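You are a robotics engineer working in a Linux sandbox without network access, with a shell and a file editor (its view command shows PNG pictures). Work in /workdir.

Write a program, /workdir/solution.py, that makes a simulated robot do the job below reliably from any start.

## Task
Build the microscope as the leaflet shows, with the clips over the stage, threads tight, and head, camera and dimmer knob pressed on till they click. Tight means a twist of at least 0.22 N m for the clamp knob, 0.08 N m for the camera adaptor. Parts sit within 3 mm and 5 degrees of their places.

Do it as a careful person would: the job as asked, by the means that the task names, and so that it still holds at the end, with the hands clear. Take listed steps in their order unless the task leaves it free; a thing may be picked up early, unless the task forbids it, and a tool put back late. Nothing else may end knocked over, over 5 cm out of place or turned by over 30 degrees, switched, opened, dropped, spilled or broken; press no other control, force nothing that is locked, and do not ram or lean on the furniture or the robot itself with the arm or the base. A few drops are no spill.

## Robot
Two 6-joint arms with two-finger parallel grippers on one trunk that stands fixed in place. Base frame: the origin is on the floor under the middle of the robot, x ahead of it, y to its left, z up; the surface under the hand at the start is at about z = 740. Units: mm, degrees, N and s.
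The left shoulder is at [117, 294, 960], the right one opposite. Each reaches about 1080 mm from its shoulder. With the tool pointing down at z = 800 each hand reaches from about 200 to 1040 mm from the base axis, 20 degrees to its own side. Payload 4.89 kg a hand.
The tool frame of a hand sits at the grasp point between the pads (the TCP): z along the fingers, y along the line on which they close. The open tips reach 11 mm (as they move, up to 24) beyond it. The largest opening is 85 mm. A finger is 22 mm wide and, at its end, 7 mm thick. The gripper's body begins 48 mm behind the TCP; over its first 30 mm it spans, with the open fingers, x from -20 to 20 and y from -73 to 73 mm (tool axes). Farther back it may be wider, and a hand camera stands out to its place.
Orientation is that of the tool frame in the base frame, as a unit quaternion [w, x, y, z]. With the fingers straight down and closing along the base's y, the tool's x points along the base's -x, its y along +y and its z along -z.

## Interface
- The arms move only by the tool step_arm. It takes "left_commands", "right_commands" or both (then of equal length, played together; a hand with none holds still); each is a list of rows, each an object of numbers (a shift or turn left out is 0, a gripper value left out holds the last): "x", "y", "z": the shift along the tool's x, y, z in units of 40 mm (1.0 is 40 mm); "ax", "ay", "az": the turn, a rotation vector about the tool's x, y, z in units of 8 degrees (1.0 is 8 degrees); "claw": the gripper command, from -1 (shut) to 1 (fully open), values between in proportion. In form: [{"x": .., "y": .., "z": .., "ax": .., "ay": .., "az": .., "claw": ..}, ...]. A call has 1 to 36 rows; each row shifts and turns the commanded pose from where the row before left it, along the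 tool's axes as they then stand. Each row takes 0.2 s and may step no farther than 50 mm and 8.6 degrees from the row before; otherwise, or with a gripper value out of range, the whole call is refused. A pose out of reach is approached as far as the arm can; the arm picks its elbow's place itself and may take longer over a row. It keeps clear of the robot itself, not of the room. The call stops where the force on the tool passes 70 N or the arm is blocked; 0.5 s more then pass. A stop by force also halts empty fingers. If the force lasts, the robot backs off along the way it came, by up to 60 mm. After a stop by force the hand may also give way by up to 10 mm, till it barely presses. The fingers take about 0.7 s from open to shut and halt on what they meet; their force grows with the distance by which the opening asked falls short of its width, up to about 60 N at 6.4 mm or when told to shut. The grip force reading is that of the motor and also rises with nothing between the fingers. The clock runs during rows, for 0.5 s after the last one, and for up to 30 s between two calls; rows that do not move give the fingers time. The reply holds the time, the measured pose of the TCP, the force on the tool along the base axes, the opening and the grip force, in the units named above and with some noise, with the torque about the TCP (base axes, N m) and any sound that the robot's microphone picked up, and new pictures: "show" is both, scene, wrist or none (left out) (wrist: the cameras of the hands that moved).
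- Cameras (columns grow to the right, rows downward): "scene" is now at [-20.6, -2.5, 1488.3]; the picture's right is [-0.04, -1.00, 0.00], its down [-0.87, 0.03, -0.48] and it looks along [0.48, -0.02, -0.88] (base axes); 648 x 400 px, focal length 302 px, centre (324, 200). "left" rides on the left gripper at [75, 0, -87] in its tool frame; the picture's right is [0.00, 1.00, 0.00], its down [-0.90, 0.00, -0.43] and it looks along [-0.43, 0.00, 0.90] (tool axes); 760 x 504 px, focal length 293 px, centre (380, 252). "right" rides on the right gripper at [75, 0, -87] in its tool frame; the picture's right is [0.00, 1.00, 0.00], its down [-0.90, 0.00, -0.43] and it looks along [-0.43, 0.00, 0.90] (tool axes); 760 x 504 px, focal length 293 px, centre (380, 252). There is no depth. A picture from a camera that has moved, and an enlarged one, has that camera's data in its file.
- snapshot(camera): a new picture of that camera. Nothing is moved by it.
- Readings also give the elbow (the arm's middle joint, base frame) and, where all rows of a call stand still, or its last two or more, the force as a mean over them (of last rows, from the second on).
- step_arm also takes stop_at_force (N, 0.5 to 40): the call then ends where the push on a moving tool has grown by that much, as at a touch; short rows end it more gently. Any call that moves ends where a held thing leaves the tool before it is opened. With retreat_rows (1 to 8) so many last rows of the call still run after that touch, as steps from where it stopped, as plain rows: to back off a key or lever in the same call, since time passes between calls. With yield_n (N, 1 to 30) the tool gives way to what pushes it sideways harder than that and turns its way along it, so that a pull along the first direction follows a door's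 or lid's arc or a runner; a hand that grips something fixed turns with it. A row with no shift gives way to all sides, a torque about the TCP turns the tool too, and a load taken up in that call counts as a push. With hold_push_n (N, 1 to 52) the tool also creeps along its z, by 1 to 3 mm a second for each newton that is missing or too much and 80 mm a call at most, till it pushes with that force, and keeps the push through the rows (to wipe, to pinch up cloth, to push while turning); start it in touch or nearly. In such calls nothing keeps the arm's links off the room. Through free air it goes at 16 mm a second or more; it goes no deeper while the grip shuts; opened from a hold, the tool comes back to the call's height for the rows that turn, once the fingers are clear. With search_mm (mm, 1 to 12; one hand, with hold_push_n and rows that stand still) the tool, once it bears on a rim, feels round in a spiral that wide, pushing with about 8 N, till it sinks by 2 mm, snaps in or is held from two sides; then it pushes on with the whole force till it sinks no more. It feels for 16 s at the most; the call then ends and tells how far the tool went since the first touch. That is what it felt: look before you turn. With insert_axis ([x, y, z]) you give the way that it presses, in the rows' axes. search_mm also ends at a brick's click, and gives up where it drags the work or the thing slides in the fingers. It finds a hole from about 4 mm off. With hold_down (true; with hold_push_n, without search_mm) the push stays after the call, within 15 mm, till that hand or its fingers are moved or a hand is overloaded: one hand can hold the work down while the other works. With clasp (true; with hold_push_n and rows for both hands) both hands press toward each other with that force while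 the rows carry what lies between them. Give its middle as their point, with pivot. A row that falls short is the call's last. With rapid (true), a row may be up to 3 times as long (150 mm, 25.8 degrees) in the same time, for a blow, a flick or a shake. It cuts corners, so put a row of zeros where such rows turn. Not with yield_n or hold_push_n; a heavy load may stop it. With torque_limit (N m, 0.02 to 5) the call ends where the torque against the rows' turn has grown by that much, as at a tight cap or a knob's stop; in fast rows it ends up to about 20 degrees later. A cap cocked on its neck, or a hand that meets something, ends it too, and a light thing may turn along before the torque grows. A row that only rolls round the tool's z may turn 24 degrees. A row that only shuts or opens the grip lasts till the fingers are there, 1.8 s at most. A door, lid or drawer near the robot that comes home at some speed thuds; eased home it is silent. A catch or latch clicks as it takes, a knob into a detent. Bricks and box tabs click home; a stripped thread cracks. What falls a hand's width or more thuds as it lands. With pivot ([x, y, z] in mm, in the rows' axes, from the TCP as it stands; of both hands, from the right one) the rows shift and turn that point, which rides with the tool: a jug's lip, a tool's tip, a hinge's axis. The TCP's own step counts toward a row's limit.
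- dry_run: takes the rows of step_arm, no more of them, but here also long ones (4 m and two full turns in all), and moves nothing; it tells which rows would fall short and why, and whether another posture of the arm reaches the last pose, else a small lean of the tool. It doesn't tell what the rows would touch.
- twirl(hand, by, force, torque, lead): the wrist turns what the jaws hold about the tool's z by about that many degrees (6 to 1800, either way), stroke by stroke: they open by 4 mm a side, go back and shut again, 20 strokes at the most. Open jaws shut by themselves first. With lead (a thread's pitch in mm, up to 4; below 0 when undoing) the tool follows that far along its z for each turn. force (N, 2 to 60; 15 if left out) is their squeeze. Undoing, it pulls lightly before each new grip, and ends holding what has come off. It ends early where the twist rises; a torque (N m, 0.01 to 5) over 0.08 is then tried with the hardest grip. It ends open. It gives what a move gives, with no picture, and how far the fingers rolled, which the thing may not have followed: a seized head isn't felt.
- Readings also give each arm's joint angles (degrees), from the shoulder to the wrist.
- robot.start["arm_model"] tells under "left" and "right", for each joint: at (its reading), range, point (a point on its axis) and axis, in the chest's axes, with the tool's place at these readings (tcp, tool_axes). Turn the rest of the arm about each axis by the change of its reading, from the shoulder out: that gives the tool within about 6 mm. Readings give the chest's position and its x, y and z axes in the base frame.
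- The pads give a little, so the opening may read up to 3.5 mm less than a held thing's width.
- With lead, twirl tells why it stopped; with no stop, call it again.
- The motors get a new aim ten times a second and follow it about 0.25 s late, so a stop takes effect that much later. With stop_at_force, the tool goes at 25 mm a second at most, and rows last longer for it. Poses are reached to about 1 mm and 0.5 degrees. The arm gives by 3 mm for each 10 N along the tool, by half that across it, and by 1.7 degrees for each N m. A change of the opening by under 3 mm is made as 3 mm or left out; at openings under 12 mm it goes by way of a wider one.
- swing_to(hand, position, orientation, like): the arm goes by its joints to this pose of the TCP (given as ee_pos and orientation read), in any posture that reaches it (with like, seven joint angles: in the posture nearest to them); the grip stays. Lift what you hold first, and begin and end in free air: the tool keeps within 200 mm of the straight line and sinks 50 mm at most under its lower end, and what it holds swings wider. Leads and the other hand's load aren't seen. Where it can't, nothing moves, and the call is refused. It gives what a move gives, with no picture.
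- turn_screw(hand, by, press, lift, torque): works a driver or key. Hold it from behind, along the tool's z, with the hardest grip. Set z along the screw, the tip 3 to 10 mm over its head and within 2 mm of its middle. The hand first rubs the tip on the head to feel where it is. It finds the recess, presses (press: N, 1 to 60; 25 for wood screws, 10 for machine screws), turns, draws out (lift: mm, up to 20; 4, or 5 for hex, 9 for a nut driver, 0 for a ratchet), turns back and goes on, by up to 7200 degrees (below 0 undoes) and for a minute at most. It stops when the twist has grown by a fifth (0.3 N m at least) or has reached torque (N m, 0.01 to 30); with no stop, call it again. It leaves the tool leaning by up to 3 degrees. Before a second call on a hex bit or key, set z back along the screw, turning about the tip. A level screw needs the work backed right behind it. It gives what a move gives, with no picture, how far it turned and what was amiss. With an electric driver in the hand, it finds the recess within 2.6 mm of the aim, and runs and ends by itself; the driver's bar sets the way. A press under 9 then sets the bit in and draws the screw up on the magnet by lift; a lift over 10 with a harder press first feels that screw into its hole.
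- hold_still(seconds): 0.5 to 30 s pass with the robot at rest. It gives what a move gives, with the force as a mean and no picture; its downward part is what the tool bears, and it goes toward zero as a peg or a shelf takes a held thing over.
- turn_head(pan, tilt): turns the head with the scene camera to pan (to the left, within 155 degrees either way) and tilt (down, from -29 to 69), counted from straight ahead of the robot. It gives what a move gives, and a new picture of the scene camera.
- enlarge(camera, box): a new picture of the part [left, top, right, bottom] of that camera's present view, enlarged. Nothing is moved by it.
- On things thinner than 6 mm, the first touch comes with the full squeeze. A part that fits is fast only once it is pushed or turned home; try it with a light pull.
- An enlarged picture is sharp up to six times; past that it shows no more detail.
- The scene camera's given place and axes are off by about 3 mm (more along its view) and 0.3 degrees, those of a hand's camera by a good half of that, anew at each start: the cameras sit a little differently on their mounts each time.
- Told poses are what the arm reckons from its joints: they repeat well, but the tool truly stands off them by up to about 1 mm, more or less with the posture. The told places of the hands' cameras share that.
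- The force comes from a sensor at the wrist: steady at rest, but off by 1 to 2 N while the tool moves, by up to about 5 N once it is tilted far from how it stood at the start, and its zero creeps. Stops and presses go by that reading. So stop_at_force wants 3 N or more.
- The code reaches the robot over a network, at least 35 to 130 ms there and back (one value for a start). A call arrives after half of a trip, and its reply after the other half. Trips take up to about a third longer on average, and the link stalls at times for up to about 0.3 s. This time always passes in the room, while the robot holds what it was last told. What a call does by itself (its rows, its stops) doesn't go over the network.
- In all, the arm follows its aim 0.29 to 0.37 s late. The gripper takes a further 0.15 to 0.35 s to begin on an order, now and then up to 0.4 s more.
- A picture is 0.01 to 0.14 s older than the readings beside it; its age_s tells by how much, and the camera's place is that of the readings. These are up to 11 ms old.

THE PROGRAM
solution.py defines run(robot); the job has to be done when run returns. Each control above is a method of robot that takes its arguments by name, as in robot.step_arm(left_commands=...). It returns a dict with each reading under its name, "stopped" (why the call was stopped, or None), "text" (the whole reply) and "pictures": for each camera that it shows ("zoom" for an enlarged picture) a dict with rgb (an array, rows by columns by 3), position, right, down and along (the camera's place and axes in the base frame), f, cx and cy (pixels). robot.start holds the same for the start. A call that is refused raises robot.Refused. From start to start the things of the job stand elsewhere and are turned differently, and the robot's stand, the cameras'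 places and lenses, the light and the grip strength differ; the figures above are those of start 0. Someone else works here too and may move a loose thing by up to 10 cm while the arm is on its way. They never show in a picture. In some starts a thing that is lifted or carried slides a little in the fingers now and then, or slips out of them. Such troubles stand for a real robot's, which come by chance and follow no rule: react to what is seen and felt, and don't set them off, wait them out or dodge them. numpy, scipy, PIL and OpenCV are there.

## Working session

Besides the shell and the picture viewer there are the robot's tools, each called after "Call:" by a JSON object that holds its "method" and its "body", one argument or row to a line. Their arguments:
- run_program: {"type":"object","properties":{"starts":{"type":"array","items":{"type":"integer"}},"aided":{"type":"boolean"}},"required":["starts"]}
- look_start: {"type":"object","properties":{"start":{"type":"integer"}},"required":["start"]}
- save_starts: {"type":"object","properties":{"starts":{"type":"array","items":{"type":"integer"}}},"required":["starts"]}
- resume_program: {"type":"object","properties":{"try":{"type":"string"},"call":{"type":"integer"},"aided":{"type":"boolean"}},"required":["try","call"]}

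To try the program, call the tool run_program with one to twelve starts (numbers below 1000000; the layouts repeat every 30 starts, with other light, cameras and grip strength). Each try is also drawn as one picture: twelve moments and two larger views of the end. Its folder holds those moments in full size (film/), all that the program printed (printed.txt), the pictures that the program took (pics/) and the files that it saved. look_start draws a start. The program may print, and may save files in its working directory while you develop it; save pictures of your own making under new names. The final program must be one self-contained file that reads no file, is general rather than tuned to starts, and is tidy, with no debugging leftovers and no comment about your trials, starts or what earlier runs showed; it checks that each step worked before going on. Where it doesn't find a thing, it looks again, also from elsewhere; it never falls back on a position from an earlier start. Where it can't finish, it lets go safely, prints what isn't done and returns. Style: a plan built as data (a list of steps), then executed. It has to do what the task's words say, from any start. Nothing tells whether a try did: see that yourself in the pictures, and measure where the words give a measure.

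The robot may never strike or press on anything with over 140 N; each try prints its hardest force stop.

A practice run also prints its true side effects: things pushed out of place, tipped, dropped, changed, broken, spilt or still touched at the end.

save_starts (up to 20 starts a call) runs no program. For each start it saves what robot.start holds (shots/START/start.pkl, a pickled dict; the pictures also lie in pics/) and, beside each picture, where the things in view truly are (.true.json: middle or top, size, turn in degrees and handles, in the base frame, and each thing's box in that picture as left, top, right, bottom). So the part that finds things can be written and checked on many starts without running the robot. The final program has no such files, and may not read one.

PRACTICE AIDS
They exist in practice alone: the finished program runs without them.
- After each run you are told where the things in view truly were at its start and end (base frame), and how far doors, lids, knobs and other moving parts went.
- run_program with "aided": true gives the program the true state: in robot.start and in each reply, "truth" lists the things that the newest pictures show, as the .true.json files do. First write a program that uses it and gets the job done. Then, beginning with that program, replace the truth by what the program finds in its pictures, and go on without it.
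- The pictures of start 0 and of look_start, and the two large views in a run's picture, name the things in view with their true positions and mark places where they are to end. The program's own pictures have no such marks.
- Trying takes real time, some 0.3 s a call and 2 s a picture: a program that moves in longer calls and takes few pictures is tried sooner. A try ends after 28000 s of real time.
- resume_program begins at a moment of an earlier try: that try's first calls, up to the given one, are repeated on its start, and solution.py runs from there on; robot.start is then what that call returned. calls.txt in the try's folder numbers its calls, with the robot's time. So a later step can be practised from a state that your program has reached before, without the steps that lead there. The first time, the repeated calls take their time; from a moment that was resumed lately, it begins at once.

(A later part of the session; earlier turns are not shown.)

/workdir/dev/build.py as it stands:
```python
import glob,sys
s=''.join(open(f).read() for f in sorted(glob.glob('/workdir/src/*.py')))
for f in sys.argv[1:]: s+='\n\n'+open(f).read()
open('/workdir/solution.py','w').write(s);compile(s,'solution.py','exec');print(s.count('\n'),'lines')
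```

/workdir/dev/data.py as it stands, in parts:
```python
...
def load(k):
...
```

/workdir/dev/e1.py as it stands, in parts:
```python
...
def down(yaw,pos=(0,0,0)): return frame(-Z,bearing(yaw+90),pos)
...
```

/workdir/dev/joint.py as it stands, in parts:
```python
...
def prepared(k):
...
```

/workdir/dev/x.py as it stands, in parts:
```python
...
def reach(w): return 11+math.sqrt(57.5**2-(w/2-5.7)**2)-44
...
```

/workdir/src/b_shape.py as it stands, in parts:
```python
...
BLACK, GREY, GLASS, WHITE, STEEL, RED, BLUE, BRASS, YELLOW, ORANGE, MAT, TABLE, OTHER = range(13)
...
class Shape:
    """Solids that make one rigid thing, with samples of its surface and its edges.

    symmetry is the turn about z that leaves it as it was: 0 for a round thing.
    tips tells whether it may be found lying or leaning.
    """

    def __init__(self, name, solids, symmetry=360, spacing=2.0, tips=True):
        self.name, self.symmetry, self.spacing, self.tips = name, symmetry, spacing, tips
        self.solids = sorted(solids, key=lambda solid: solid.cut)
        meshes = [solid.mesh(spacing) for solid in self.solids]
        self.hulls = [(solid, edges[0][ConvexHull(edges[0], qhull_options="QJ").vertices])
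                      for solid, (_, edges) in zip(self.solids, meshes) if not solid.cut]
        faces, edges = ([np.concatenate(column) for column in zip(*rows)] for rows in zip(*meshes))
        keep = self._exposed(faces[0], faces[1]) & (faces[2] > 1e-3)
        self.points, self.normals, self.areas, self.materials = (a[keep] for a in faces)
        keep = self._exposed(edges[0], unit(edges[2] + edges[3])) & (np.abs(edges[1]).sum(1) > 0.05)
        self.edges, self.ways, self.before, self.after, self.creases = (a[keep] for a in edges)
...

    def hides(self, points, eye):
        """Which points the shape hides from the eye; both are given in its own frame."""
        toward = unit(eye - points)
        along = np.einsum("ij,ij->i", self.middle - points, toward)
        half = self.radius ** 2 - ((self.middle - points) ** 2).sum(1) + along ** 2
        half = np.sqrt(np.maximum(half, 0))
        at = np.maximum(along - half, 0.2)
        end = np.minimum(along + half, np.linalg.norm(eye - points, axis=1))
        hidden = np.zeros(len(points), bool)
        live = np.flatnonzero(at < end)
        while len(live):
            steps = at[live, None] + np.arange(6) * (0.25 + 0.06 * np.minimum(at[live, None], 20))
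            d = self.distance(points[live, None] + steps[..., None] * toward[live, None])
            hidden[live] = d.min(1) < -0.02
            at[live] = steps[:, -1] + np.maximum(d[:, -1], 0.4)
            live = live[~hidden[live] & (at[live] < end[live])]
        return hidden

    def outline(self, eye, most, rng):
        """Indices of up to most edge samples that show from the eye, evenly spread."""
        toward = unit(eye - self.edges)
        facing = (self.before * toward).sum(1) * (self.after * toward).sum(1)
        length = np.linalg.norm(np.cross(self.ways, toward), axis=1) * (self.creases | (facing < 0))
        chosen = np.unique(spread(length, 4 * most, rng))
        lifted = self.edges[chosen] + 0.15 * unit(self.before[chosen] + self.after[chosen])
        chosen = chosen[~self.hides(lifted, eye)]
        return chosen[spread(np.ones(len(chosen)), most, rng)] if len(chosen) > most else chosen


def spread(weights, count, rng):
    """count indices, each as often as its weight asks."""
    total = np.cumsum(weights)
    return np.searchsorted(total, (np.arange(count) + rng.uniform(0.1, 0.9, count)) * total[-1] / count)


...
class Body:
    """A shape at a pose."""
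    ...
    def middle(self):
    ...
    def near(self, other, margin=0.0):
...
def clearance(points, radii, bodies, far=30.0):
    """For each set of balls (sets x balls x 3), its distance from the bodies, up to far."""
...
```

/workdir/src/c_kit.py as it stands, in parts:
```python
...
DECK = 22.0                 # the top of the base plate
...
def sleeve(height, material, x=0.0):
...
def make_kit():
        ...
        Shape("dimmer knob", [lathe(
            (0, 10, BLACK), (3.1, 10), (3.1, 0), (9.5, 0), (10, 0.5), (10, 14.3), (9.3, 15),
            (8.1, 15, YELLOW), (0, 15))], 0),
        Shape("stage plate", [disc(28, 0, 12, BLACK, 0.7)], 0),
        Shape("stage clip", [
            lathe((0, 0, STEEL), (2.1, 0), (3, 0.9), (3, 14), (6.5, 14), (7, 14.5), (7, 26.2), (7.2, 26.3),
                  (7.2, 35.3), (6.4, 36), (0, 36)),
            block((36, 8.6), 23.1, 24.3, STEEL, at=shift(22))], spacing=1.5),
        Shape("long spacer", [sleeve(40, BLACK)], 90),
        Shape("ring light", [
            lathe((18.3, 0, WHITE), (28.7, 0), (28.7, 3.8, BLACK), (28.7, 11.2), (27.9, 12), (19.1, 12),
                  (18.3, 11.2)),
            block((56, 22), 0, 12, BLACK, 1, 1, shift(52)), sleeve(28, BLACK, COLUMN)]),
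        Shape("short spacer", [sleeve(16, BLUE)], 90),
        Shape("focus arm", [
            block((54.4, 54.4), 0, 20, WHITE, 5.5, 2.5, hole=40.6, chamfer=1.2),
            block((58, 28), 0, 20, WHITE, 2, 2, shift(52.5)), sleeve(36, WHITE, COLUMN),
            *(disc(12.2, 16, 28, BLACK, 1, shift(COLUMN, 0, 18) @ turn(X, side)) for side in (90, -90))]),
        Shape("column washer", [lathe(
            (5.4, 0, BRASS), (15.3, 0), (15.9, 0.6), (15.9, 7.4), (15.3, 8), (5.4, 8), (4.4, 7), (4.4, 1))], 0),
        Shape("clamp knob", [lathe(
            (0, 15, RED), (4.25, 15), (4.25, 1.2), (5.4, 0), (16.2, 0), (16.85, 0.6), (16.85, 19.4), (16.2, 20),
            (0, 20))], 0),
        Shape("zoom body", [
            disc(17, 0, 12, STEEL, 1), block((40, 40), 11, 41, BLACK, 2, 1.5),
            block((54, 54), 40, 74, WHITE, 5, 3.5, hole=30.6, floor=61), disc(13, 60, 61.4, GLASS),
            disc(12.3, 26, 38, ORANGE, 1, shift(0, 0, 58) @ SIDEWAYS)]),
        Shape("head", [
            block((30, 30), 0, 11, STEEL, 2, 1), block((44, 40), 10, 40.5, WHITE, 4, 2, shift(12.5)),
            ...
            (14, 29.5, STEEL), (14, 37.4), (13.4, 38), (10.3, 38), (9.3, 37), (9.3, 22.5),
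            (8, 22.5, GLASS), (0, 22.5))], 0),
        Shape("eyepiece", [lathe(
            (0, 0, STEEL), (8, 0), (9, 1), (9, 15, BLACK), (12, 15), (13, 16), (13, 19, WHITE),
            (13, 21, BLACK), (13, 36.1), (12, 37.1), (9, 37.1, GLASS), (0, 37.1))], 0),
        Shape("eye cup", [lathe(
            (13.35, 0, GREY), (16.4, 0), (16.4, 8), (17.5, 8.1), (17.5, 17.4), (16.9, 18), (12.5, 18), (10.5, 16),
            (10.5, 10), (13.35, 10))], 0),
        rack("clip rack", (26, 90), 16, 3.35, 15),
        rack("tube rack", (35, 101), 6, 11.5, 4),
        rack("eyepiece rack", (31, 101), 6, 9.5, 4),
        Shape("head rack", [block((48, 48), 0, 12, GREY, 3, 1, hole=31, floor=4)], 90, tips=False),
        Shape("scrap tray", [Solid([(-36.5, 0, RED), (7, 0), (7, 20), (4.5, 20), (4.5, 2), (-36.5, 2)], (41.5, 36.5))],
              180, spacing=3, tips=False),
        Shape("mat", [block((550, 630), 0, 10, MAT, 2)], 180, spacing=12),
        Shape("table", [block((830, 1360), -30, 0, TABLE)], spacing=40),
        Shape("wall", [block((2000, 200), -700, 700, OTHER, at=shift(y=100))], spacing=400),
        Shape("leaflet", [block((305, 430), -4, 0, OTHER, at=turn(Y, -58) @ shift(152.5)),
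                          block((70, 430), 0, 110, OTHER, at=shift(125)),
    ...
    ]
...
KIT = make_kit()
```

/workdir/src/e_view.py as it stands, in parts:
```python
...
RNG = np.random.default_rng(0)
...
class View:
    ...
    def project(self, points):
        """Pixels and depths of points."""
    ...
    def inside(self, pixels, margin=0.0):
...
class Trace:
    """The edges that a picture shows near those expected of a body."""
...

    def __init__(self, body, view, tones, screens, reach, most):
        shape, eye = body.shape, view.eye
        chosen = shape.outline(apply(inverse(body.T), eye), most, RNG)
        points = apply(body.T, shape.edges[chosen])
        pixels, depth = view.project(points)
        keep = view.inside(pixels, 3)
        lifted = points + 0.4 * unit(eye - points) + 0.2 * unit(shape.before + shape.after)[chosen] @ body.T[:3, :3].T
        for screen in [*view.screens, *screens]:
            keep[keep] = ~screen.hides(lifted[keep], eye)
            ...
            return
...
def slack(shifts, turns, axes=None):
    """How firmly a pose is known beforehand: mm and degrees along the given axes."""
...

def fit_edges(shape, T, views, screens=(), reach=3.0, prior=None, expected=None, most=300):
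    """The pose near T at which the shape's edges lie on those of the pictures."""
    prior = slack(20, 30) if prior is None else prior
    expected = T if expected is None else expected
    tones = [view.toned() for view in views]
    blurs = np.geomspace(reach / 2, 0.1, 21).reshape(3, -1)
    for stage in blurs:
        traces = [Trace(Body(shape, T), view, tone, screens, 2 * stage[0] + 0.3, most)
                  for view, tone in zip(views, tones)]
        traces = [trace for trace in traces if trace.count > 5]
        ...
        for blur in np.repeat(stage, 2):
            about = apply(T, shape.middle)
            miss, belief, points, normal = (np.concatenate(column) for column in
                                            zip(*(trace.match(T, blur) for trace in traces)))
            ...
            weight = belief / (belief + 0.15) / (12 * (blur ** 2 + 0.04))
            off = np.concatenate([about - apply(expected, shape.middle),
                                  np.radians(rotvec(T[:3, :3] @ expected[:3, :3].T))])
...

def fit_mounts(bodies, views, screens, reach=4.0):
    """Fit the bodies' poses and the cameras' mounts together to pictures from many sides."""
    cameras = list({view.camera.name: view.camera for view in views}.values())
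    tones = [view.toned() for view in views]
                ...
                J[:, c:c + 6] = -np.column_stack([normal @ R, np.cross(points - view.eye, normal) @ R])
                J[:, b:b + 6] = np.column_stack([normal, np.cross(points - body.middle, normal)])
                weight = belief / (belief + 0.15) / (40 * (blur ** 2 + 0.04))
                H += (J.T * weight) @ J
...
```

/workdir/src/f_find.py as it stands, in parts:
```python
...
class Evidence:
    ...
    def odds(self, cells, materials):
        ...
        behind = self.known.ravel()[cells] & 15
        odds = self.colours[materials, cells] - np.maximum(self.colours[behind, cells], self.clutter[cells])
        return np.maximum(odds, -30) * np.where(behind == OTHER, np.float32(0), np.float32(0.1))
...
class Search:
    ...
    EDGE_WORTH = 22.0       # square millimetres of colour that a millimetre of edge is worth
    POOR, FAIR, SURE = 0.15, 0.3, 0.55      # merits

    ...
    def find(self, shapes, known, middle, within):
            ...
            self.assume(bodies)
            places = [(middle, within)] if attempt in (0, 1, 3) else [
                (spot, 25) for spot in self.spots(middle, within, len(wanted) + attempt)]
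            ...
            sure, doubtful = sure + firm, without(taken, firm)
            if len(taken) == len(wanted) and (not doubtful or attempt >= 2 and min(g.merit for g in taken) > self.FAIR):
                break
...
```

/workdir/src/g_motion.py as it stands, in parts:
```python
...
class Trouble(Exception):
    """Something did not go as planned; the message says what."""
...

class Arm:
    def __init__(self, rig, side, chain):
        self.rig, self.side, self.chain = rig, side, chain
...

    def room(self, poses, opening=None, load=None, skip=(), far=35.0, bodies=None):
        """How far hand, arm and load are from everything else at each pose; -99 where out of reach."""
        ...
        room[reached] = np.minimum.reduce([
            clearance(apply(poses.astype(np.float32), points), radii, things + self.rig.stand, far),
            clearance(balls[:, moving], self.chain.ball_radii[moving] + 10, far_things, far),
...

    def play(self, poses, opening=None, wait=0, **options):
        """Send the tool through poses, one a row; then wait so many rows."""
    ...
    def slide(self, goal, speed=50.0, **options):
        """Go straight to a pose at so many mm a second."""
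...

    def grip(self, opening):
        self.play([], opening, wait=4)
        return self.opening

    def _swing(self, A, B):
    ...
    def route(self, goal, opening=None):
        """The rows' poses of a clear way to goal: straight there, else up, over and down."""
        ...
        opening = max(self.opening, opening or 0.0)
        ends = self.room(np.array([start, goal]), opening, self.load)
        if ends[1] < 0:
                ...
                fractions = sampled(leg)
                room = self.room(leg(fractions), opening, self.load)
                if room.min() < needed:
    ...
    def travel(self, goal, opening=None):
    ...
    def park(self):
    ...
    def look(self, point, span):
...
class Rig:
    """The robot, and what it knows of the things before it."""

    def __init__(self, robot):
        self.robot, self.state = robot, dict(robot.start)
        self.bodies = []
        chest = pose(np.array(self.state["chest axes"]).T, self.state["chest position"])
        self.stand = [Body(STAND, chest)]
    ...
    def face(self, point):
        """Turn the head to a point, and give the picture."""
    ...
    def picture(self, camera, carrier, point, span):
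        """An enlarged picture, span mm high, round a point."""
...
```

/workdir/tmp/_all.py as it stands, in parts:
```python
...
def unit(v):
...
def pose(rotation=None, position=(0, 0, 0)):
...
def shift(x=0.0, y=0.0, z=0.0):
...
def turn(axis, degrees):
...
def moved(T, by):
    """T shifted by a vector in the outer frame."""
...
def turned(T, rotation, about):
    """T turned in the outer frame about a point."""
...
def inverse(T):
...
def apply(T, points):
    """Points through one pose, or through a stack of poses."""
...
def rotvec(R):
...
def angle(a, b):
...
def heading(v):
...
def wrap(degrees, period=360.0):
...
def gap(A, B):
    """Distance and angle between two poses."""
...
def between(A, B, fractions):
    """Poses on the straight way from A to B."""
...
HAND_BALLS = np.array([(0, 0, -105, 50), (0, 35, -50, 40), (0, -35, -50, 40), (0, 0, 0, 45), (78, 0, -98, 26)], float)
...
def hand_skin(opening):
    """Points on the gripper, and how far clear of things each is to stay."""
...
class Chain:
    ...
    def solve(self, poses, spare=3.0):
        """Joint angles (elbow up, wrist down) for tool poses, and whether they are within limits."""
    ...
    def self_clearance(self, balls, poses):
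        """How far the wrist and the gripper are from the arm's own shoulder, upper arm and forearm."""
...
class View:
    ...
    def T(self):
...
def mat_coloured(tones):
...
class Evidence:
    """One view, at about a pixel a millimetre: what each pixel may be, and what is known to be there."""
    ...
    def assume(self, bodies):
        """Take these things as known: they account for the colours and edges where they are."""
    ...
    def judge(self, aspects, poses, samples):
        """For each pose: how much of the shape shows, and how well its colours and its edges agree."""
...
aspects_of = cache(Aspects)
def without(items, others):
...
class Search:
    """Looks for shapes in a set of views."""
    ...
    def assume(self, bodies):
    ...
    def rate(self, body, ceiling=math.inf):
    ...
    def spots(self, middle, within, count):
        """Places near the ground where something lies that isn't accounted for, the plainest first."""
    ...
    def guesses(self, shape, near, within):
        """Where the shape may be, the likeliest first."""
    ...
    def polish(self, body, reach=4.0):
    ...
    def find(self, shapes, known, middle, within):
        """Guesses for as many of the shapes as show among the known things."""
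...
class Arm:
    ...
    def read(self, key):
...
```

```bash
cd /workdir && sed -i 's/STEEL:4/STEEL:6/; s/i=spread(w,100 if s.name!=.base. else 60,RNG)/i=spread(w,{"base":60,"stage clip":200}.get(s.name,100),RNG)/' dev/looks.py && export OMP_NUM_THREADS=1 && python dev/looks.py found | grep -i steel && cat > dev/margin.py <<'E'
exec(open('/workdir/dev/det.py').read().split("if __name__")[0])
name=sys.argv[1]
for k in map(int,sys.argv[2:]):
    rig,V,F,B=prepared(k);G=[Body(KIT[n],T) for n,T in pickle.load(open('tmp/found.pkl','rb'))[k]]
    S=Search(V[1:],F);S.assume(F+[b for b in G if b.shape.name!=name]);s=KIT[name]
    def parts(g):
        sh,c,e=sum(ev.judge(aspects_of(s),g.body.T[None],80) for ev in S.evidence)[0];return '(m%.2f v%.1f c%.1f e%.1f)'%(g.merit,sh,c/1000,e*S.EDGE_WORTH/1000)
    tr=[S.polish(b,2) for b in G if b.shape is s];mid=F[3].T[:3,3]+[50,0,0]
    sp=S.spots(mid,450,20);rank=[min([i for i,p in enumerate(sp) if np.linalg.norm(p[:2]-g.body.middle[:2])<25],default=-1) for g in tr]
    S.assume(F+G);fa=max((g for r in range(2) for g in S.guesses(s,mid,450)),key=lambda g:g.score)
    print(k,[parts(g) for g in tr],rank,'false',parts(fa),fa.body.middle-F[3].T[:3,3],flush=True)
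E
python dev/margin.py "stage clip" 0 2 3 5 6 7 > tmp/o1 & python dev/margin.py "stage clip" 8 10 13 14 16 17 19 > tmp/o2; wait; cat tmp/o1 tmp/o2
```

```text
steel 20000 2.56
    (STEEL, 0.11, -0.41, 0.01, -0.00, 1.33, 0.18, 0.03, 0.03, 0.47),
    (STEEL, 0.27, -0.05, 0.26, -0.20, 1.17, 0.14, 0.03, 0.03, 0.56),
    (STEEL, 0.07, -0.47, 0.06, -0.03, 2.20, 0.23, 0.04, 0.03, 0.45),
    (STEEL, 0.10, -0.20, 0.14, -0.09, 1.92, 0.16, 0.04, 0.03, 0.52),
    (STEEL, 0.10, -0.35, 0.20, -0.13, 2.05, 0.45, 0.03, 0.03, 0.61),
    (STEEL, 0.34, 0.18, 0.25, -0.18, 2.12, 0.35, 0.03, 0.03, 0.54),
0 ['(m0.30 v7.9 c-0.0 e-4.1)', '(m0.19 v5.1 c-0.0 e-2.9)'] [-1, -1] false (m0.12 v1.6 c0.7 e0.1) [  82.08 -157.26   20.3 ]
2 ['(m0.39 v5.9 c0.0 e-2.2)', '(m0.31 v7.4 c-0.0 e-3.2)'] [-1, -1] false (m0.06 v3.7 c1.9 e-0.9) [ 101.06 -137.64    7.47]
3 ['(m0.32 v5.9 c0.0 e-2.8)', '(m0.27 v4.1 c-0.1 e-2.0)'] [-1, -1] false (m0.11 v1.4 c0.3 e0.4) [  87.86 -158.11   13.83]
5 ['(m0.33 v7.3 c-0.0 e-3.0)', '(m0.09 v5.5 c-0.2 e-2.8)'] [-1, -1] false (m0.23 v2.4 c2.2 e0.5) [ 122.42 -165.49   24.38]
6 ['(m0.33 v6.6 c-0.0 e-2.9)', '(m0.24 v4.9 c-0.0 e-2.5)'] [-1, -1] false (m0.26 v0.5 c0.2 e0.5) [  91.1  -163.63   23.32]
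7 ['(m0.38 v7.4 c0.0 e-3.2)', '(m0.39 v5.9 c0.0 e-2.3)'] [-1, -1] false (m0.07 v2.8 c1.3 e-0.5) [  95.73 -145.44    9.41]
8 ['(m0.35 v5.5 c0.0 e-2.3)', '(m0.31 v5.3 c-0.0 e-2.1)'] [-1, -1] false (m0.39 v0.8 c1.0 e0.4) [ 130.56 -178.53   15.47]
10 ['(m0.36 v6.7 c0.0 e-2.9)', '(m0.37 v2.6 c0.0 e-1.1)'] [-1, -1] false (m0.11 v2.0 c1.3 e-0.3) [  81.78 -135.31   20.4 ]
13 ['(m0.39 v7.4 c0.0 e-3.2)', '(m0.36 v4.9 c-0.2 e-1.3)'] [-1, -1] false (m0.24 v1.5 c0.9 e0.6) [  79.59 -181.86   21.33]
14 ['(m0.35 v6.2 c0.1 e-2.4)', '(m0.35 v6.2 c-0.0 e-2.9)'] [-1, -1] false (m0.14 v1.9 c1.0 e0.2) [  80.1  -186.72   21.16]
16 ['(m0.35 v6.0 c0.0 e-2.6)', '(m0.24 v3.8 c0.0 e-1.8)'] [-1, -1] false (m0.13 v3.3 c2.1 e-0.4) [  81.15 -179.04   13.1 ]
17 ['(m0.44 v5.6 c-0.1 e-1.6)', '(m0.29 v4.5 c0.0 e-2.0)'] [-1, -1] false (m0.18 v1.0 c0.3 e0.4) [ 96.11 280.4    6.68]
19 ['(m0.38 v5.9 c-0.2 e-2.1)', '(m0.36 v4.8 c0.0 e-2.0)'] [-1, -1] false (m0.14 v2.3 c1.4 e-0.1) [  80.25 -142.91   18.59]
```

```bash
cd /workdir && sed -i 's/odds = self.colours\[materials, cells\] - np.maximum(self.colours\[behind, cells\], self.clutter\[cells\])/rival = np.maximum(self.colours[behind, cells], self.clutter[cells]).astype(np.int16)\n        odds = self.colours[materials, cells] - rival/' src/f_find.py && sed -i "s/    sp=S.spots/    txt=[parts(g) for g in tr];sp=S.spots/; s/print(k,\[parts(g) for g in tr\]/print(k,txt/" dev/margin.py && export OMP_NUM_THREADS=1; python dev/margin.py "stage clip" 0 2 3 5 6 7 > tmp/o1 & python dev/margin.py "stage clip" 8 10 13 14 16 17 19 > tmp/o2; wait; cat tmp/o1 tmp/o2
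```

```text
0 ['(m0.30 v8.2 c9.7 e0.7)', '(m0.19 v5.2 c5.4 e-1.5)'] [0, 1] false (m0.12 v1.6 c0.7 e0.1) [  82.08 -157.26   20.3 ]
2 ['(m0.39 v5.9 c8.0 e1.5)', '(m0.31 v7.7 c9.7 e-0.2)'] [0, 1] false (m0.06 v3.7 c1.9 e-0.9) [ 101.06 -137.64    7.47]
3 ['(m0.32 v6.2 c7.3 e0.7)', '(m0.27 v4.2 c4.3 e0.3)'] [0, 1] false (m0.11 v1.4 c0.3 e0.4) [  87.86 -158.11   13.83]
5 ['(m0.33 v7.6 c8.8 e1.5)', '(m0.09 v5.6 c3.7 e-1.3)'] [1, 2] false (m0.23 v2.4 c2.2 e0.5) [ 122.42 -165.49   24.38]
6 ['(m0.33 v6.7 c8.0 e0.9)', '(m0.24 v5.0 c5.0 e-0.3)'] [0, 1] false (m0.26 v0.5 c0.2 e0.5) [  91.1  -163.63   23.32]
7 ['(m0.38 v7.7 c10.5 e1.5)', '(m0.39 v6.0 c7.9 e1.7)'] [0, 1] false (m0.07 v2.8 c1.3 e-0.5) [  95.73 -145.44    9.41]
8 ['(m0.35 v5.6 c6.6 e1.7)', '(m0.31 v5.4 c6.1 e0.8)'] [2, 0] false (m0.39 v0.8 c1.0 e0.4) [ 130.56 -178.53   15.47]
10 ['(m0.36 v6.8 c8.8 e1.2)', '(m0.37 v2.7 c3.4 e0.9)'] [0, 1] false (m0.11 v2.0 c1.3 e-0.3) [  81.78 -135.31   20.4 ]
13 ['(m0.39 v7.7 c10.5 e1.8)', '(m0.36 v5.2 c6.1 e1.6)'] [0, 1] false (m0.24 v1.5 c0.9 e0.6) [  79.59 -181.86   21.33]
14 ['(m0.35 v6.3 c7.8 e1.2)', '(m0.35 v6.4 c8.3 e0.8)'] [0, 1] false (m0.14 v1.9 c1.0 e0.2) [  80.1  -186.72   21.16]
16 ['(m0.35 v6.3 c7.8 e1.1)', '(m0.24 v3.8 c3.6 e0.1)'] [0, 1] false (m0.13 v3.3 c2.1 e-0.4) [  81.15 -179.04   13.1 ]
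17 ['(m0.44 v5.9 c7.6 e3.3)', '(m0.29 v4.6 c4.7 e0.7)'] [0, 1] false (m0.18 v1.0 c0.3 e0.4) [ 96.11 280.4    6.68]
19 ['(m0.38 v6.4 c7.9 e2.0)', '(m0.36 v5.0 c6.1 e1.3)'] [1, 0] false (m0.14 v2.3 c1.4 e-0.1) [  80.25 -142.91   18.59]
```

```bash
cd /workdir && sed -i 's/POOR, FAIR, SURE = 0.15, 0.3, 0.55 /POOR, FAIR, SURE = 0.07, 0.2, 0.5 /; s/attempt in (0, 1, 3) else/attempt in (0, 3) or len(wanted) > 6 and attempt < 3 else/; s/attempt >= 2 and min/attempt >= 1 and len(wanted) <= 6 and min/' src/f_find.py && export OMP_NUM_THREADS=1; python dev/det.py 0 2 3 5 6 7 > tmp/o1 & python dev/det.py 8 10 13 14 16 17 19 > tmp/o2; wait; cat tmp/o1 tmp/o2
```

```text
0 3 37 24 [('eye cup', 4, 175, 0), ('stage clip', 6, 90, 90)] [('column washer', 0.45), ('stage clip', 0.31), ('stage clip', 0.18)]
2 3 36 24 [] [('camera adaptor', 0.49), ('stage clip', 0.41), ('stage clip', 0.31)]
3 3 23 24 [] [('eye cup', 0.43), ('eyepiece', 0.35), ('stage clip', 0.33), ('stage clip', 0.25)]
5 2 36 24 [('stage clip', 224, 99, 128)] [('eye cup', 0.46), ('dimmer knob', 0.49), ('stage clip', 0.34), ('eyepiece', 0.28), ('stage clip', 0.09)]
6 2 17 24 [] [('eye cup', 0.45), ('eye cup', 0.49), ('camera adaptor', 0.48), ('stage clip', 0.32), ('dimmer knob', 0.39), ('stage clip', 0.22)]
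7 3 19 24 [] [('stage clip', 0.39), ('eyepiece', 0.42), ('stage clip', 0.39), ('eyepiece', 0.29)]
8 3 26 24 [] [('eye cup', 0.39), ('stage clip', 0.38), ('stage clip', 0.24)]
10 3 24 24 [('dimmer knob', 477, 82, 90)] [('eye tube', 0.41), ('stage clip', 0.36), ('stage clip', 0.38), ('dimmer knob', 0.26)]
13 3 34 24 [('stage clip', 12, 162, 18)] [('stage clip', 0.39), ('eye tube', 0.35), ('dimmer knob', 0.39), ('stage clip', 0.22)]
14 2 24 24 [] [('eye tube', 0.47), ('camera adaptor', 0.46), ('stage clip', 0.35), ('stage clip', 0.35)]
16 2 20 24 [('long spacer', 2, 179, 0)] [('eyepiece', 0.46), ('stage clip', 0.36), ('dimmer knob', 0.4), ('stage clip', 0.24)]
17 3 26 24 [('stage clip', 11, 163, 18)] [('eye cup', 0.46), ('eye cup', 0.46), ('stage clip', 0.27), ('stage clip', 0.29)]
19 3 17 24 [] [('eye cup', 0.49), ('eyepiece', 0.42), ('stage clip', 0.37), ('stage clip', 0.34)]
```

```bash
cd /workdir && python - <<'E'
s=open('/workdir/src/b_shape.py').read()
old=s[s.index("    def outline(self, eye"):s.index("def spread(")]
new='''    def outline(self, eye, most, rng, wanted=True):
        """Indices of up to most of the wanted edge samples that show from the eye, evenly spread."""
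        toward = unit(eye - self.edges)
        facing = (self.before * toward).sum(1) * (self.after * toward).sum(1)
        length = np.linalg.norm(np.cross(self.ways, toward), axis=1) * (self.creases | (facing < 0)) * wanted
        if not length.any():
            return np.zeros(0, int)
        chosen = np.unique(spread(length, 4 * most, rng))
        lifted = self.edges[chosen] + 0.15 * unit(self.before[chosen] + self.after[chosen])
        chosen = chosen[~self.hides(lifted, eye)]
        return chosen[spread(np.ones(len(chosen)), most, rng)] if len(chosen) > most else chosen


'''
s=s.replace(old,new)
s=s.replace('''    tips tells whether it may be found lying or leaning.
    """

    def __init__(self, name, solids, symmetry=360, spacing=2.0, tips=True):
        self.name, self.symmetry, self.spacing, self.tips = name, symmetry, spacing, tips
''','''    tips tells whether it may be found lying or leaning, flips whether it is the same upside down.
    """

    def __init__(self, name, solids, symmetry=360, spacing=2.0, tips=True, flips=False):
        self.name, self.symmetry, self.spacing, self.tips, self.flips = name, symmetry, spacing, tips, flips
''')
s=s.replace('''    def hides(self, points, eye):
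        """Which points the shape''','''    def copies(self, T, step=15):
        """The poses that can't be told from T."""
        return np.array([T @ turn(Z, spin) for spin in range(0, 360, self.symmetry or step)])

    def apart(self, A, B):
        """Distance and angle between two of its poses."""
        distance = float(np.linalg.norm(apply(A, self.middle) - apply(B, self.middle)))
        if self.symmetry == 0:
            return distance, angle(A[:3, 2], B[:3, 2])
        return distance, min(gap(A, copy)[1] for copy in self.copies(B))

    def hides(self, points, eye):
        """Which points the shape''')
open('/workdir/src/b_shape.py','w').write(s)

s=open('/workdir/src/c_kit.py').read()
s=s.replace('[sleeve(40, BLACK)], 90)','[sleeve(40, BLACK)], 90, flips=True)').replace('[sleeve(16, BLUE)], 90)','[sleeve(16, BLUE)], 90, flips=True)')
s=s.replace("(4.4, 7), (4.4, 1))], 0),","(4.4, 7), (4.4, 1))],\n              0, flips=True),")
open('/workdir/src/c_kit.py','w').write(s)

s=open('/workdir/src/e_view.py').read()
s=s.replace('''    def __init__(self, body, view, tones, screens, reach, most):
        shape, eye = body.shape, view.eye
        chosen = shape.outline(apply(inverse(body.T), eye), most, RNG)
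        points = apply(body.T, shape.edges[chosen])
        pixels, depth = view.project(points)
        keep = view.inside(pixels, 3)
''','''    def __init__(self, body, view, tones, screens, reach, most, wanted=True):
        shape, eye = body.shape, view.eye
        wanted = wanted & view.inside(view.project(apply(body.T, shape.edges))[0], 3)
        chosen = shape.outline(apply(inverse(body.T), eye), most, RNG, wanted)
        points = apply(body.T, shape.edges[chosen])
        pixels, depth = view.project(points)
        keep = np.ones(len(chosen), bool)
''')
s=s.replace('''def fit_edges(shape, T, views, screens=(), reach=3.0, prior=None, expected=None, most=300):
    """The pose near T at which the shape's edges lie on those of the pictures."""
    prior = slack(20, 30) if prior is None else prior
    expected = T if expected is None else expected
''','''def fit_edges(shape, T, views, screens=(), reach=3.0, prior=None, most=300, around=None):
    """The pose near T at which the shape's edges (those around a point of it) lie on the pictures' edges."""
    prior = slack(20, 30) if prior is None else prior
    expected = T
    pivot = shape.middle if around is None else around
    wanted = around is None or np.linalg.norm(shape.edges - around, axis=1) < 50
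''')
s=s.replace("traces = [Trace(Body(shape, T), view, tone, screens, 2 * stage[0] + 0.3, most)\n","traces = [Trace(Body(shape, T), view, tone, screens, 2 * stage[0] + 0.3, most, wanted)\n")
s=s.replace("            about = apply(T, shape.middle)\n","            about = apply(T, pivot)\n").replace("about - apply(expected, shape.middle),","about - apply(expected, pivot),")
open('/workdir/src/e_view.py','w').write(s)

s=open('/workdir/src/g_motion.py').read()
old=s[s.index("    def room(self, poses"):s.index("    def play(self")]
new='''    def joints(self, poses):
        return self.chain.solve(poses)[0]

    def elbow_room(self, poses, bodies, far=35.0):
        """How far the arm is from the things, the other arm and itself at each pose; -99 where out of reach."""
        q, reached = self.chain.solve(poses)
        room = np.full(len(poses), -99.0)
        if reached.any():
            poses, balls = poses[reached], self.chain.balls(q[reached])
            other, moving = self.other.bodies(), self.chain.ball_joints > 0
            room[reached] = np.minimum.reduce([
                clearance(balls[:, moving], self.chain.ball_radii[moving] + 10, [*bodies, *other], far),
                clearance(apply(poses, HAND_BALLS[:, :3]), HAND_BALLS[:, 3] + 10, other, far),
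                self.chain.self_clearance(balls, poses) - 15])
        return room

    def room(self, poses, opening=None):
        """How far hand, arm and load are from everything else at each pose."""
        room = self.elbow_room(poses, self.rig.bodies)
        some = room > -99
        if some.any():
            room[some] = np.minimum(room[some], hand_room(
                poses[some], self.opening if opening is None else opening, self.rig.bodies + self.rig.stand, self.load))
        return room

'''
s=s.replace(old,new)
s=s.replace("self.room(np.array([start, goal]), opening, self.load)","self.room(np.array([start, goal]), opening)").replace("self.room(leg(fractions), opening, self.load)","self.room(leg(fractions), opening)")
s=s.replace('''class Arm:
''','''def hand_room(poses, opening, bodies, load=None, far=35.0):
    """How far the gripper and its load are from the bodies at each pose."""
    points, radii = hand_skin(round(opening))
    if load is not None:
        points, radii = np.concatenate([points, load.skin]), np.concatenate([radii, np.zeros(len(load.shape.skin))])
    return clearance(apply(poses.astype(np.float32), points.astype(np.float32)), radii, bodies, far)


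class Arm:
''').replace("points.astype(np.float32)), radii","points), radii")
s=s.replace('''    def grip(self, opening):
        self.play([], opening, wait=4)
        return self.opening
''','''    def ease(self, goal, speed=25.0, **options):
        """Slide on to a pose, making up for what the tool now lags behind its aim."""
        return self.slide(self.aim @ inverse(self.tool) @ goal, speed, **options)

    def grip(self, opening):
        self.play([], opening, wait=3)
        return self.opening
''')
open('/workdir/src/g_motion.py','w').write(s)
E
cat > src/h_bench.py <<'E'


# ---------------------------------------------------------------------------
# Keeping track of what lies on the bench
# ---------------------------------------------------------------------------

TABLE_TOP = 740.0
ON_THE_MAT = {"table": shift(115), "leaflet": shift(79, 90, 10), "wall": shift(-100, 670)}
FITTINGS = ("clip rack", "tube rack", "eyepiece rack", "scrap tray")


def righted(body):
    """A part that is the same upside down is taken to be the right way up."""
    if body.shape.flips and body.T[2, 2] < 0:
        body.T = turned(body.T, turn(body.T[:3, 0], 180), body.middle)
    return body


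class Bench(Rig):
    """The robot's picture of the bench: furniture, loose parts and the parts that are built in."""

    def __init__(self, robot):
        super().__init__(robot)
        self.furniture, self.loose, self.built = [], [], {}

    @property
    def bodies(self):
        return [*self.furniture, *self.built.values(), *self.loose]

    @property
    def base(self):
        return self.built["base"]

    @property
    def middle(self):
        return self.furniture[0].T[:3, 3] - 50 * X

    def others(self, part):
        return [body for body in self.bodies if body is not part]

    def tops(self):
        return [*self.furniture, self.base]

    def clear_the_view(self):
        for arm in self.arms:
            arm.park()

    def _furnish(self, mat):
        self.furniture = [Body(KIT["mat"], mat), *(Body(KIT[name], mat @ T) for name, T in ON_THE_MAT.items())]

    def _mat_in(self, view):
        """The pose of the blue patch that has the size of the mat, if there is one."""
        evidence = Evidence(view, TABLE_TOP)
        blue = cv2.morphologyEx((mat_coloured(evidence.tones) & ~evidence.screened).astype(np.uint8),
                                cv2.MORPH_OPEN, np.ones((2, 2)))
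        labels = cv2.connectedComponents(cv2.dilate(blue, np.ones((5, 5))))[1] * blue
        for label in np.argsort(-np.bincount(labels[labels > 0], minlength=1))[:3]:
            rays = evidence.rays(np.flatnonzero(labels == label))
            points = view.eye + rays * ((TABLE_TOP + 10 - view.eye[2]) / rays[:, 2:])
            centre, size, yaw = cv2.minAreaRect(points[:, :2].astype(np.float32))
            if np.allclose(sorted(size), (550, 630), rtol=0.12):
                return shift(*centre, TABLE_TOP) @ turn(Z, wrap(yaw, 90))
        return None

    def find_base(self):
        for arm in self.arms:
            arm.slide(moved(arm.aim, max(0.0, 1150 - arm.aim[2, 3]) * Z), 200, stop_at_force=None)
        self.clear_the_view()
        for x, y in ((450, 0), (600, 0), (450, 250), (450, -250)):
            view = self.face(np.array([x, y, TABLE_TOP]))
            mat = self._mat_in(view)
            if mat is None:
                continue
            self._furnish(mat)
            views = [view, self.picture(self.head, np.eye(4), self.middle, 480)]
            best = max(Search(views, self.furniture).guesses(KIT["base"], self.middle, 200), key=lambda g: g.score)
            if best.merit > Search.FAIR:
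                level = slack((20, 20, 0.5), (0.1, 0.1, 10))
                self.built["base"] = Body(KIT["base"], fit_edges(KIT["base"], best.body.T, views[1:], (), 8, level).T)
                return
        raise Trouble("the microscope's base is not to be seen")

    def viewpoints(self, arm, point, distance, wishes):
        """Tool poses that look at a point, nearest to the wished (yaw, lean) first, with what each costs."""
        choices = [(yaw + more_yaw, lean + more_lean, distance + farther,
                    abs(more_yaw) / 25 + abs(more_lean) / 12 + farther / 30)
                   for yaw, lean in wishes for more_yaw in (0, -25, 25) for more_lean in (0, -12, 12)
                   for farther in (0, 40, 90)]
        poses = np.array([arm.facing(point, *choice[:3]) for choice in choices])
        return poses, np.array([choice[3] for choice in choices])

    def go_look(self, arm, poses, costs, point, span):
        """A picture of the point from the cheapest of the poses that is clear, or None."""
        order = np.argsort(costs, kind="stable")[:120]
        for T in poses[order][arm.room(poses[order]) > 20][:4]:
            if arm.route(T) is not None:
                arm.travel(T)
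                return arm.look(point, span)
        return None

    def calibrate(self):
        """Find how each hand's camera sits, from close pictures of the base from all sides."""
        seen = []
        deck = apply(self.base.T, (-15, 0, DECK))
        for arm in self.arms:
            arm.other.park()
            wishes = [(yaw * arm.sign, lean) for yaw, lean in
                      ((-170, 20), (-90, 35), (-90, -20), (0, -20), (20, 15), (90, 30))]
            views = [self.go_look(arm, *self.viewpoints(arm, deck, 190, [wish]), deck, 170) for wish in wishes]
            base = Body(self.base.shape, self.base.T)
            if fit_mounts([base], [view for view in views if view], [], 8.0) < 0.3:
                raise Trouble(f"the {arm.side} hand's camera doesn't show the base as expected")
            seen.append(base.T)
        mean = between(*seen, [0.5])[0]
        self.base.T = pose(turn(Z, heading(mean[:3, 0]))[:3, :3], mean[:3, 3])

    def survey(self):
        """Pictures of the whole bench: from the head, and from both hands from several sides."""
        self.clear_the_view()
        self.face(self.middle)
        views = [self.picture(self.head, np.eye(4), self.middle + (x, y, 0), 360)
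                 for x in (-130, 130) for y in (-240, 240)]
        for arm in self.arms:
            stops = [(-30, 110, -90), (-10, 320, -90), (-130, 300, 0), (-120, 100, 0), (-20, 330, 90), (-20, 120, 90)]
            for x, y, yaw in stops + [(150, 230, 90), (140, 280, -45)] * (arm.side == "right"):
                point = self.middle + (x, y * arm.sign, 20)
                views.append(self.go_look(arm, *self.viewpoints(arm, point, 310, [(yaw * arm.sign, 0)]), point, 330))
            arm.park()
        return [view for view in views if view]

    def _settle_furniture(self, views):
        """With the base known, find how the head's camera sits and where the mat's edges are."""
        tiles = [view for view in views if view.camera is self.head]
        fit_mounts([], tiles, [], 6.0, fixed=[self.base])
        mat = self.furniture[0]
        mat = moved(mat.T, (self.base.T[2, 3] - 10 - mat.T[2, 3]) * Z)
        level = slack((20, 20, 0.1), (0.02, 0.02, 3))
        self._furnish(fit_edges(KIT["mat"], mat, views, [self.base, self.furniture[2]], 12, level).T)

    def take_stock(self, names):
        """Find the named parts, wherever they lie; those that don't show are left out."""
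        views = self.survey()
        first = not any(body.shape.name in FITTINGS for body in self.furniture)
        if first:
            self._settle_furniture(views)
        shapes = [KIT[name] for name in (*names, *FITTINGS * first)]
        sure = []
        for attempt in range(3):
            search = Search(views, self.tops())
            known = [*self.furniture, *self.built.values(), *sure]
            guesses = search.find(without(shapes, [body.shape for body in sure]), known, self.middle, 450 + 100 * attempt)
            found = sure + [righted(guess.body) for guess in guesses]
            sure = sure + [guess.body for guess in guesses if guess.merit > Search.FAIR + 0.08]
            self.loose = [body for body in found if body.shape.name not in FITTINGS]
            fittings = [body for body in found if body.shape.name in FITTINGS] + [
                Body(KIT["head rack"], body.T @ shift(z=-4)) for body in found
                if first and body.shape.name == "head" and body.T[2, 2] > 0.98]
            if len(sure) == len(shapes) or attempt == 2:
                break
            search.assume([*self.furniture, *self.built.values(), *fittings, *sure])
            for spot in search.spots(self.middle, 450 + 100 * attempt, len(shapes) - len(sure) + attempt):
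                views += self.look_round(spot, 2, 230, 240, fittings)
        self.furniture += fittings

    def nearest_arm(self, point):
        return self.arms[0] if point[1] > 0 else self.arms[1]

    def look_round(self, point, count, distance, span, extra=(), arm=None, eyes=(), part=None):
        """Close pictures of a point from sides that differ from one another and from the given eyes."""
        arm = arm or self.nearest_arm(point)
        arm.other.park()
        poses = np.array([arm.facing(point, yaw, lean, distance + farther) for yaw in range(0, 360, 30)
                          for lean in (-20, 5, 30) for farther in (0, 50)])
        q = arm.joints(poses)
        sights = (poses @ arm.camera.seat)[:, :3, 3] - point
        lines = point + np.linspace(0.12, 1, 12)[:, None] * sights[:, None]
        blocked = clearance(lines, 8.0, [*self.others(part), *extra], 1.0) < 0
        views, eyes = [], list(eyes)
        for _ in range(count):
            alike = sum(np.maximum(45 - np.degrees(np.arccos((unit(sights) @ unit(eye - point)).clip(-1, 1))), 0)
                        for eye in eyes)
            costs = (np.abs(q - arm.joints(arm.aim[None])).max(1) / 60 + np.linalg.norm(sights, axis=1) / 50
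                     + 4 * blocked + alike / 6)
            view = self.go_look(arm, poses, costs, point, span)
            if view is not None:
                views.append(view)
                eyes.append(view.eye)
        return views

    def recognise(self, part, views):
        """Put a loose part where close pictures show it; False if they don't show it about there."""
        search = Search(views, self.tops())
        search.assume(self.others(part))
        guesses = [search.polish(part, 3.0)]
        if guesses[0].merit < 0.75:
            guesses += [guess for _ in range(2) for guess in search.guesses(part.shape, part.middle, 25)]
        top = max(guess.score for guess in guesses)
        rivals = []
        for guess in sorted(guesses, key=lambda guess: -guess.score):
            if guess.score > 0.7 * top and guess.merit > Search.POOR and not any(
                    np.all(np.less(part.shape.apart(righted(guess.body).T, other.T), (3, 12))) for other in rivals):
                rivals.append(righted(guess.body))
        if not rivals:
            return False
        screens = [body for body in self.others(part) if body.near(part, 60)]
        fits = [fit_edges(part.shape, body.T, views, screens, 2.5) for body in rivals[:4]]
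        rated = [search.rate(Body(part.shape, fit.T)) for fit in fits]
        fit, guess = max(zip(fits, rated), key=lambda pair: pair[0].support * pair[1].score * (3.5 + pair[0].T[2, 2]))
        if guess.merit < Search.FAIR or fit.support < 0.25:
            return False
        part.T = fit.T
        return True
E
python - <<'E'
s=open('/workdir/src/e_view.py').read()
s=s.replace('''def fit_mounts(bodies, views, screens, reach=4.0):
    """Fit the bodies' poses and the cameras' mounts together to pictures from many sides."""
''','''def fit_mounts(bodies, views, screens, reach=4.0, fixed=()):
    """Fit the bodies' poses and the cameras' mounts together to pictures from many sides."""
    bodies = [*bodies, *fixed]
''').replace('''                J[:, b:b + 6] = np.column_stack([normal, np.cross(points - body.middle, normal)])
''','''                J[:, b:b + 6] = np.column_stack([normal, np.cross(points - body.middle, normal)]) * (body not in fixed)
''')
open('/workdir/src/e_view.py','w').write(s)
s=open('/workdir/src/g_motion.py').read()
s=s.replace("        self.bodies = []\n","").replace('''    """The robot, and what it knows of the things before it."""
''','''    """The robot with its arms and cameras; bodies are the things that it keeps clear of."""
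    bodies = ()
''').replace("self.rig.bodies + self.rig.stand","[*self.rig.bodies, *self.rig.stand]")
open('/workdir/src/g_motion.py','w').write(s)
s=open('/workdir/src/h_bench.py').read()
s=s.replace(", 200, stop_at_force=None)",", 200)")
open('/workdir/src/h_bench.py','w').write(s)
E
cat > dev/r_cal.py <<'E'
import pickle,time
def run(robot):
    np.set_printoptions(precision=2,suppress=True,linewidth=170)
    f=open('log.txt','w');V=[]
    _pic=Rig.picture
    def pic(self,*a):
        v=_pic(self,*a);V.append(dict(kind='v',cam=v.camera.name,rgb=v.rgb,told=v.told,f=v.f,centre=v.centre,state={k:x for k,x in self.state.items() if k not in('pictures','text','truth')}));return v
    Rig.picture=pic
    _fm=fit_mounts
    def fm(bodies,views,*a,**k):
        s=_fm(bodies,views,*a,**k);c=views[0].camera
        print(c.name,len(views),round(s,2),c.mount[:3,3],rotvec(c.mount),*[(b.T[:3,3],rotvec(b.T)) for b in bodies],file=f,flush=True);return s
    globals()['fit_mounts']=fm
    b=Bench(robot);b.find_base();print('base',b.base.T[:3,3],rotvec(b.base.T),b.state['t'],file=f,flush=True)
    b.calibrate();print('cal',b.state['t'],file=f,flush=True)
    names=[n for n in KIT if KIT[n].tips and KIT[n].spacing<=3]+['stage clip','eye tube','eyepiece','eye cup']
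    b.take_stock(names);print('stock',b.state['t'],b.furniture[0].T[:3,3]-b.base.T[:3,3],rotvec(b.furniture[0].T),file=f)
    for p in b.loose: print(p.shape.name,p.middle,round(angle(p.T[:3,2],Z)),file=f)
    n0=len(V);close=[]
    for p in b.loose:
        if p.shape.name in('stage clip','eye cup','dimmer knob','camera adaptor'):
            T0=p.T;n=len(V);views=b.look_round(p.middle,2,180,150,part=p);t=time.time();ok=b.recognise(p,views)
            print('close',p.shape.name,ok,p.middle,round(angle(p.T[:3,2],Z)),np.array(p.shape.apart(T0,p.T)),round(time.time()-t,1),b.state['t'],file=f,flush=True);close.append((p.shape.name,T0,p.T,list(range(n,len(V)))))
    b.clear_the_view()
    pickle.dump(dict(views=V,n0=n0,close=close,mounts=[c.mount for c in(b.head,b.arms[0].camera,b.arms[1].camera)],bodies=[(x.shape.name,x.T) for x in b.bodies]),open('log.pkl','wb'))
E
python dev/build.py dev/r_cal.py
```

```text
1780 lines
```

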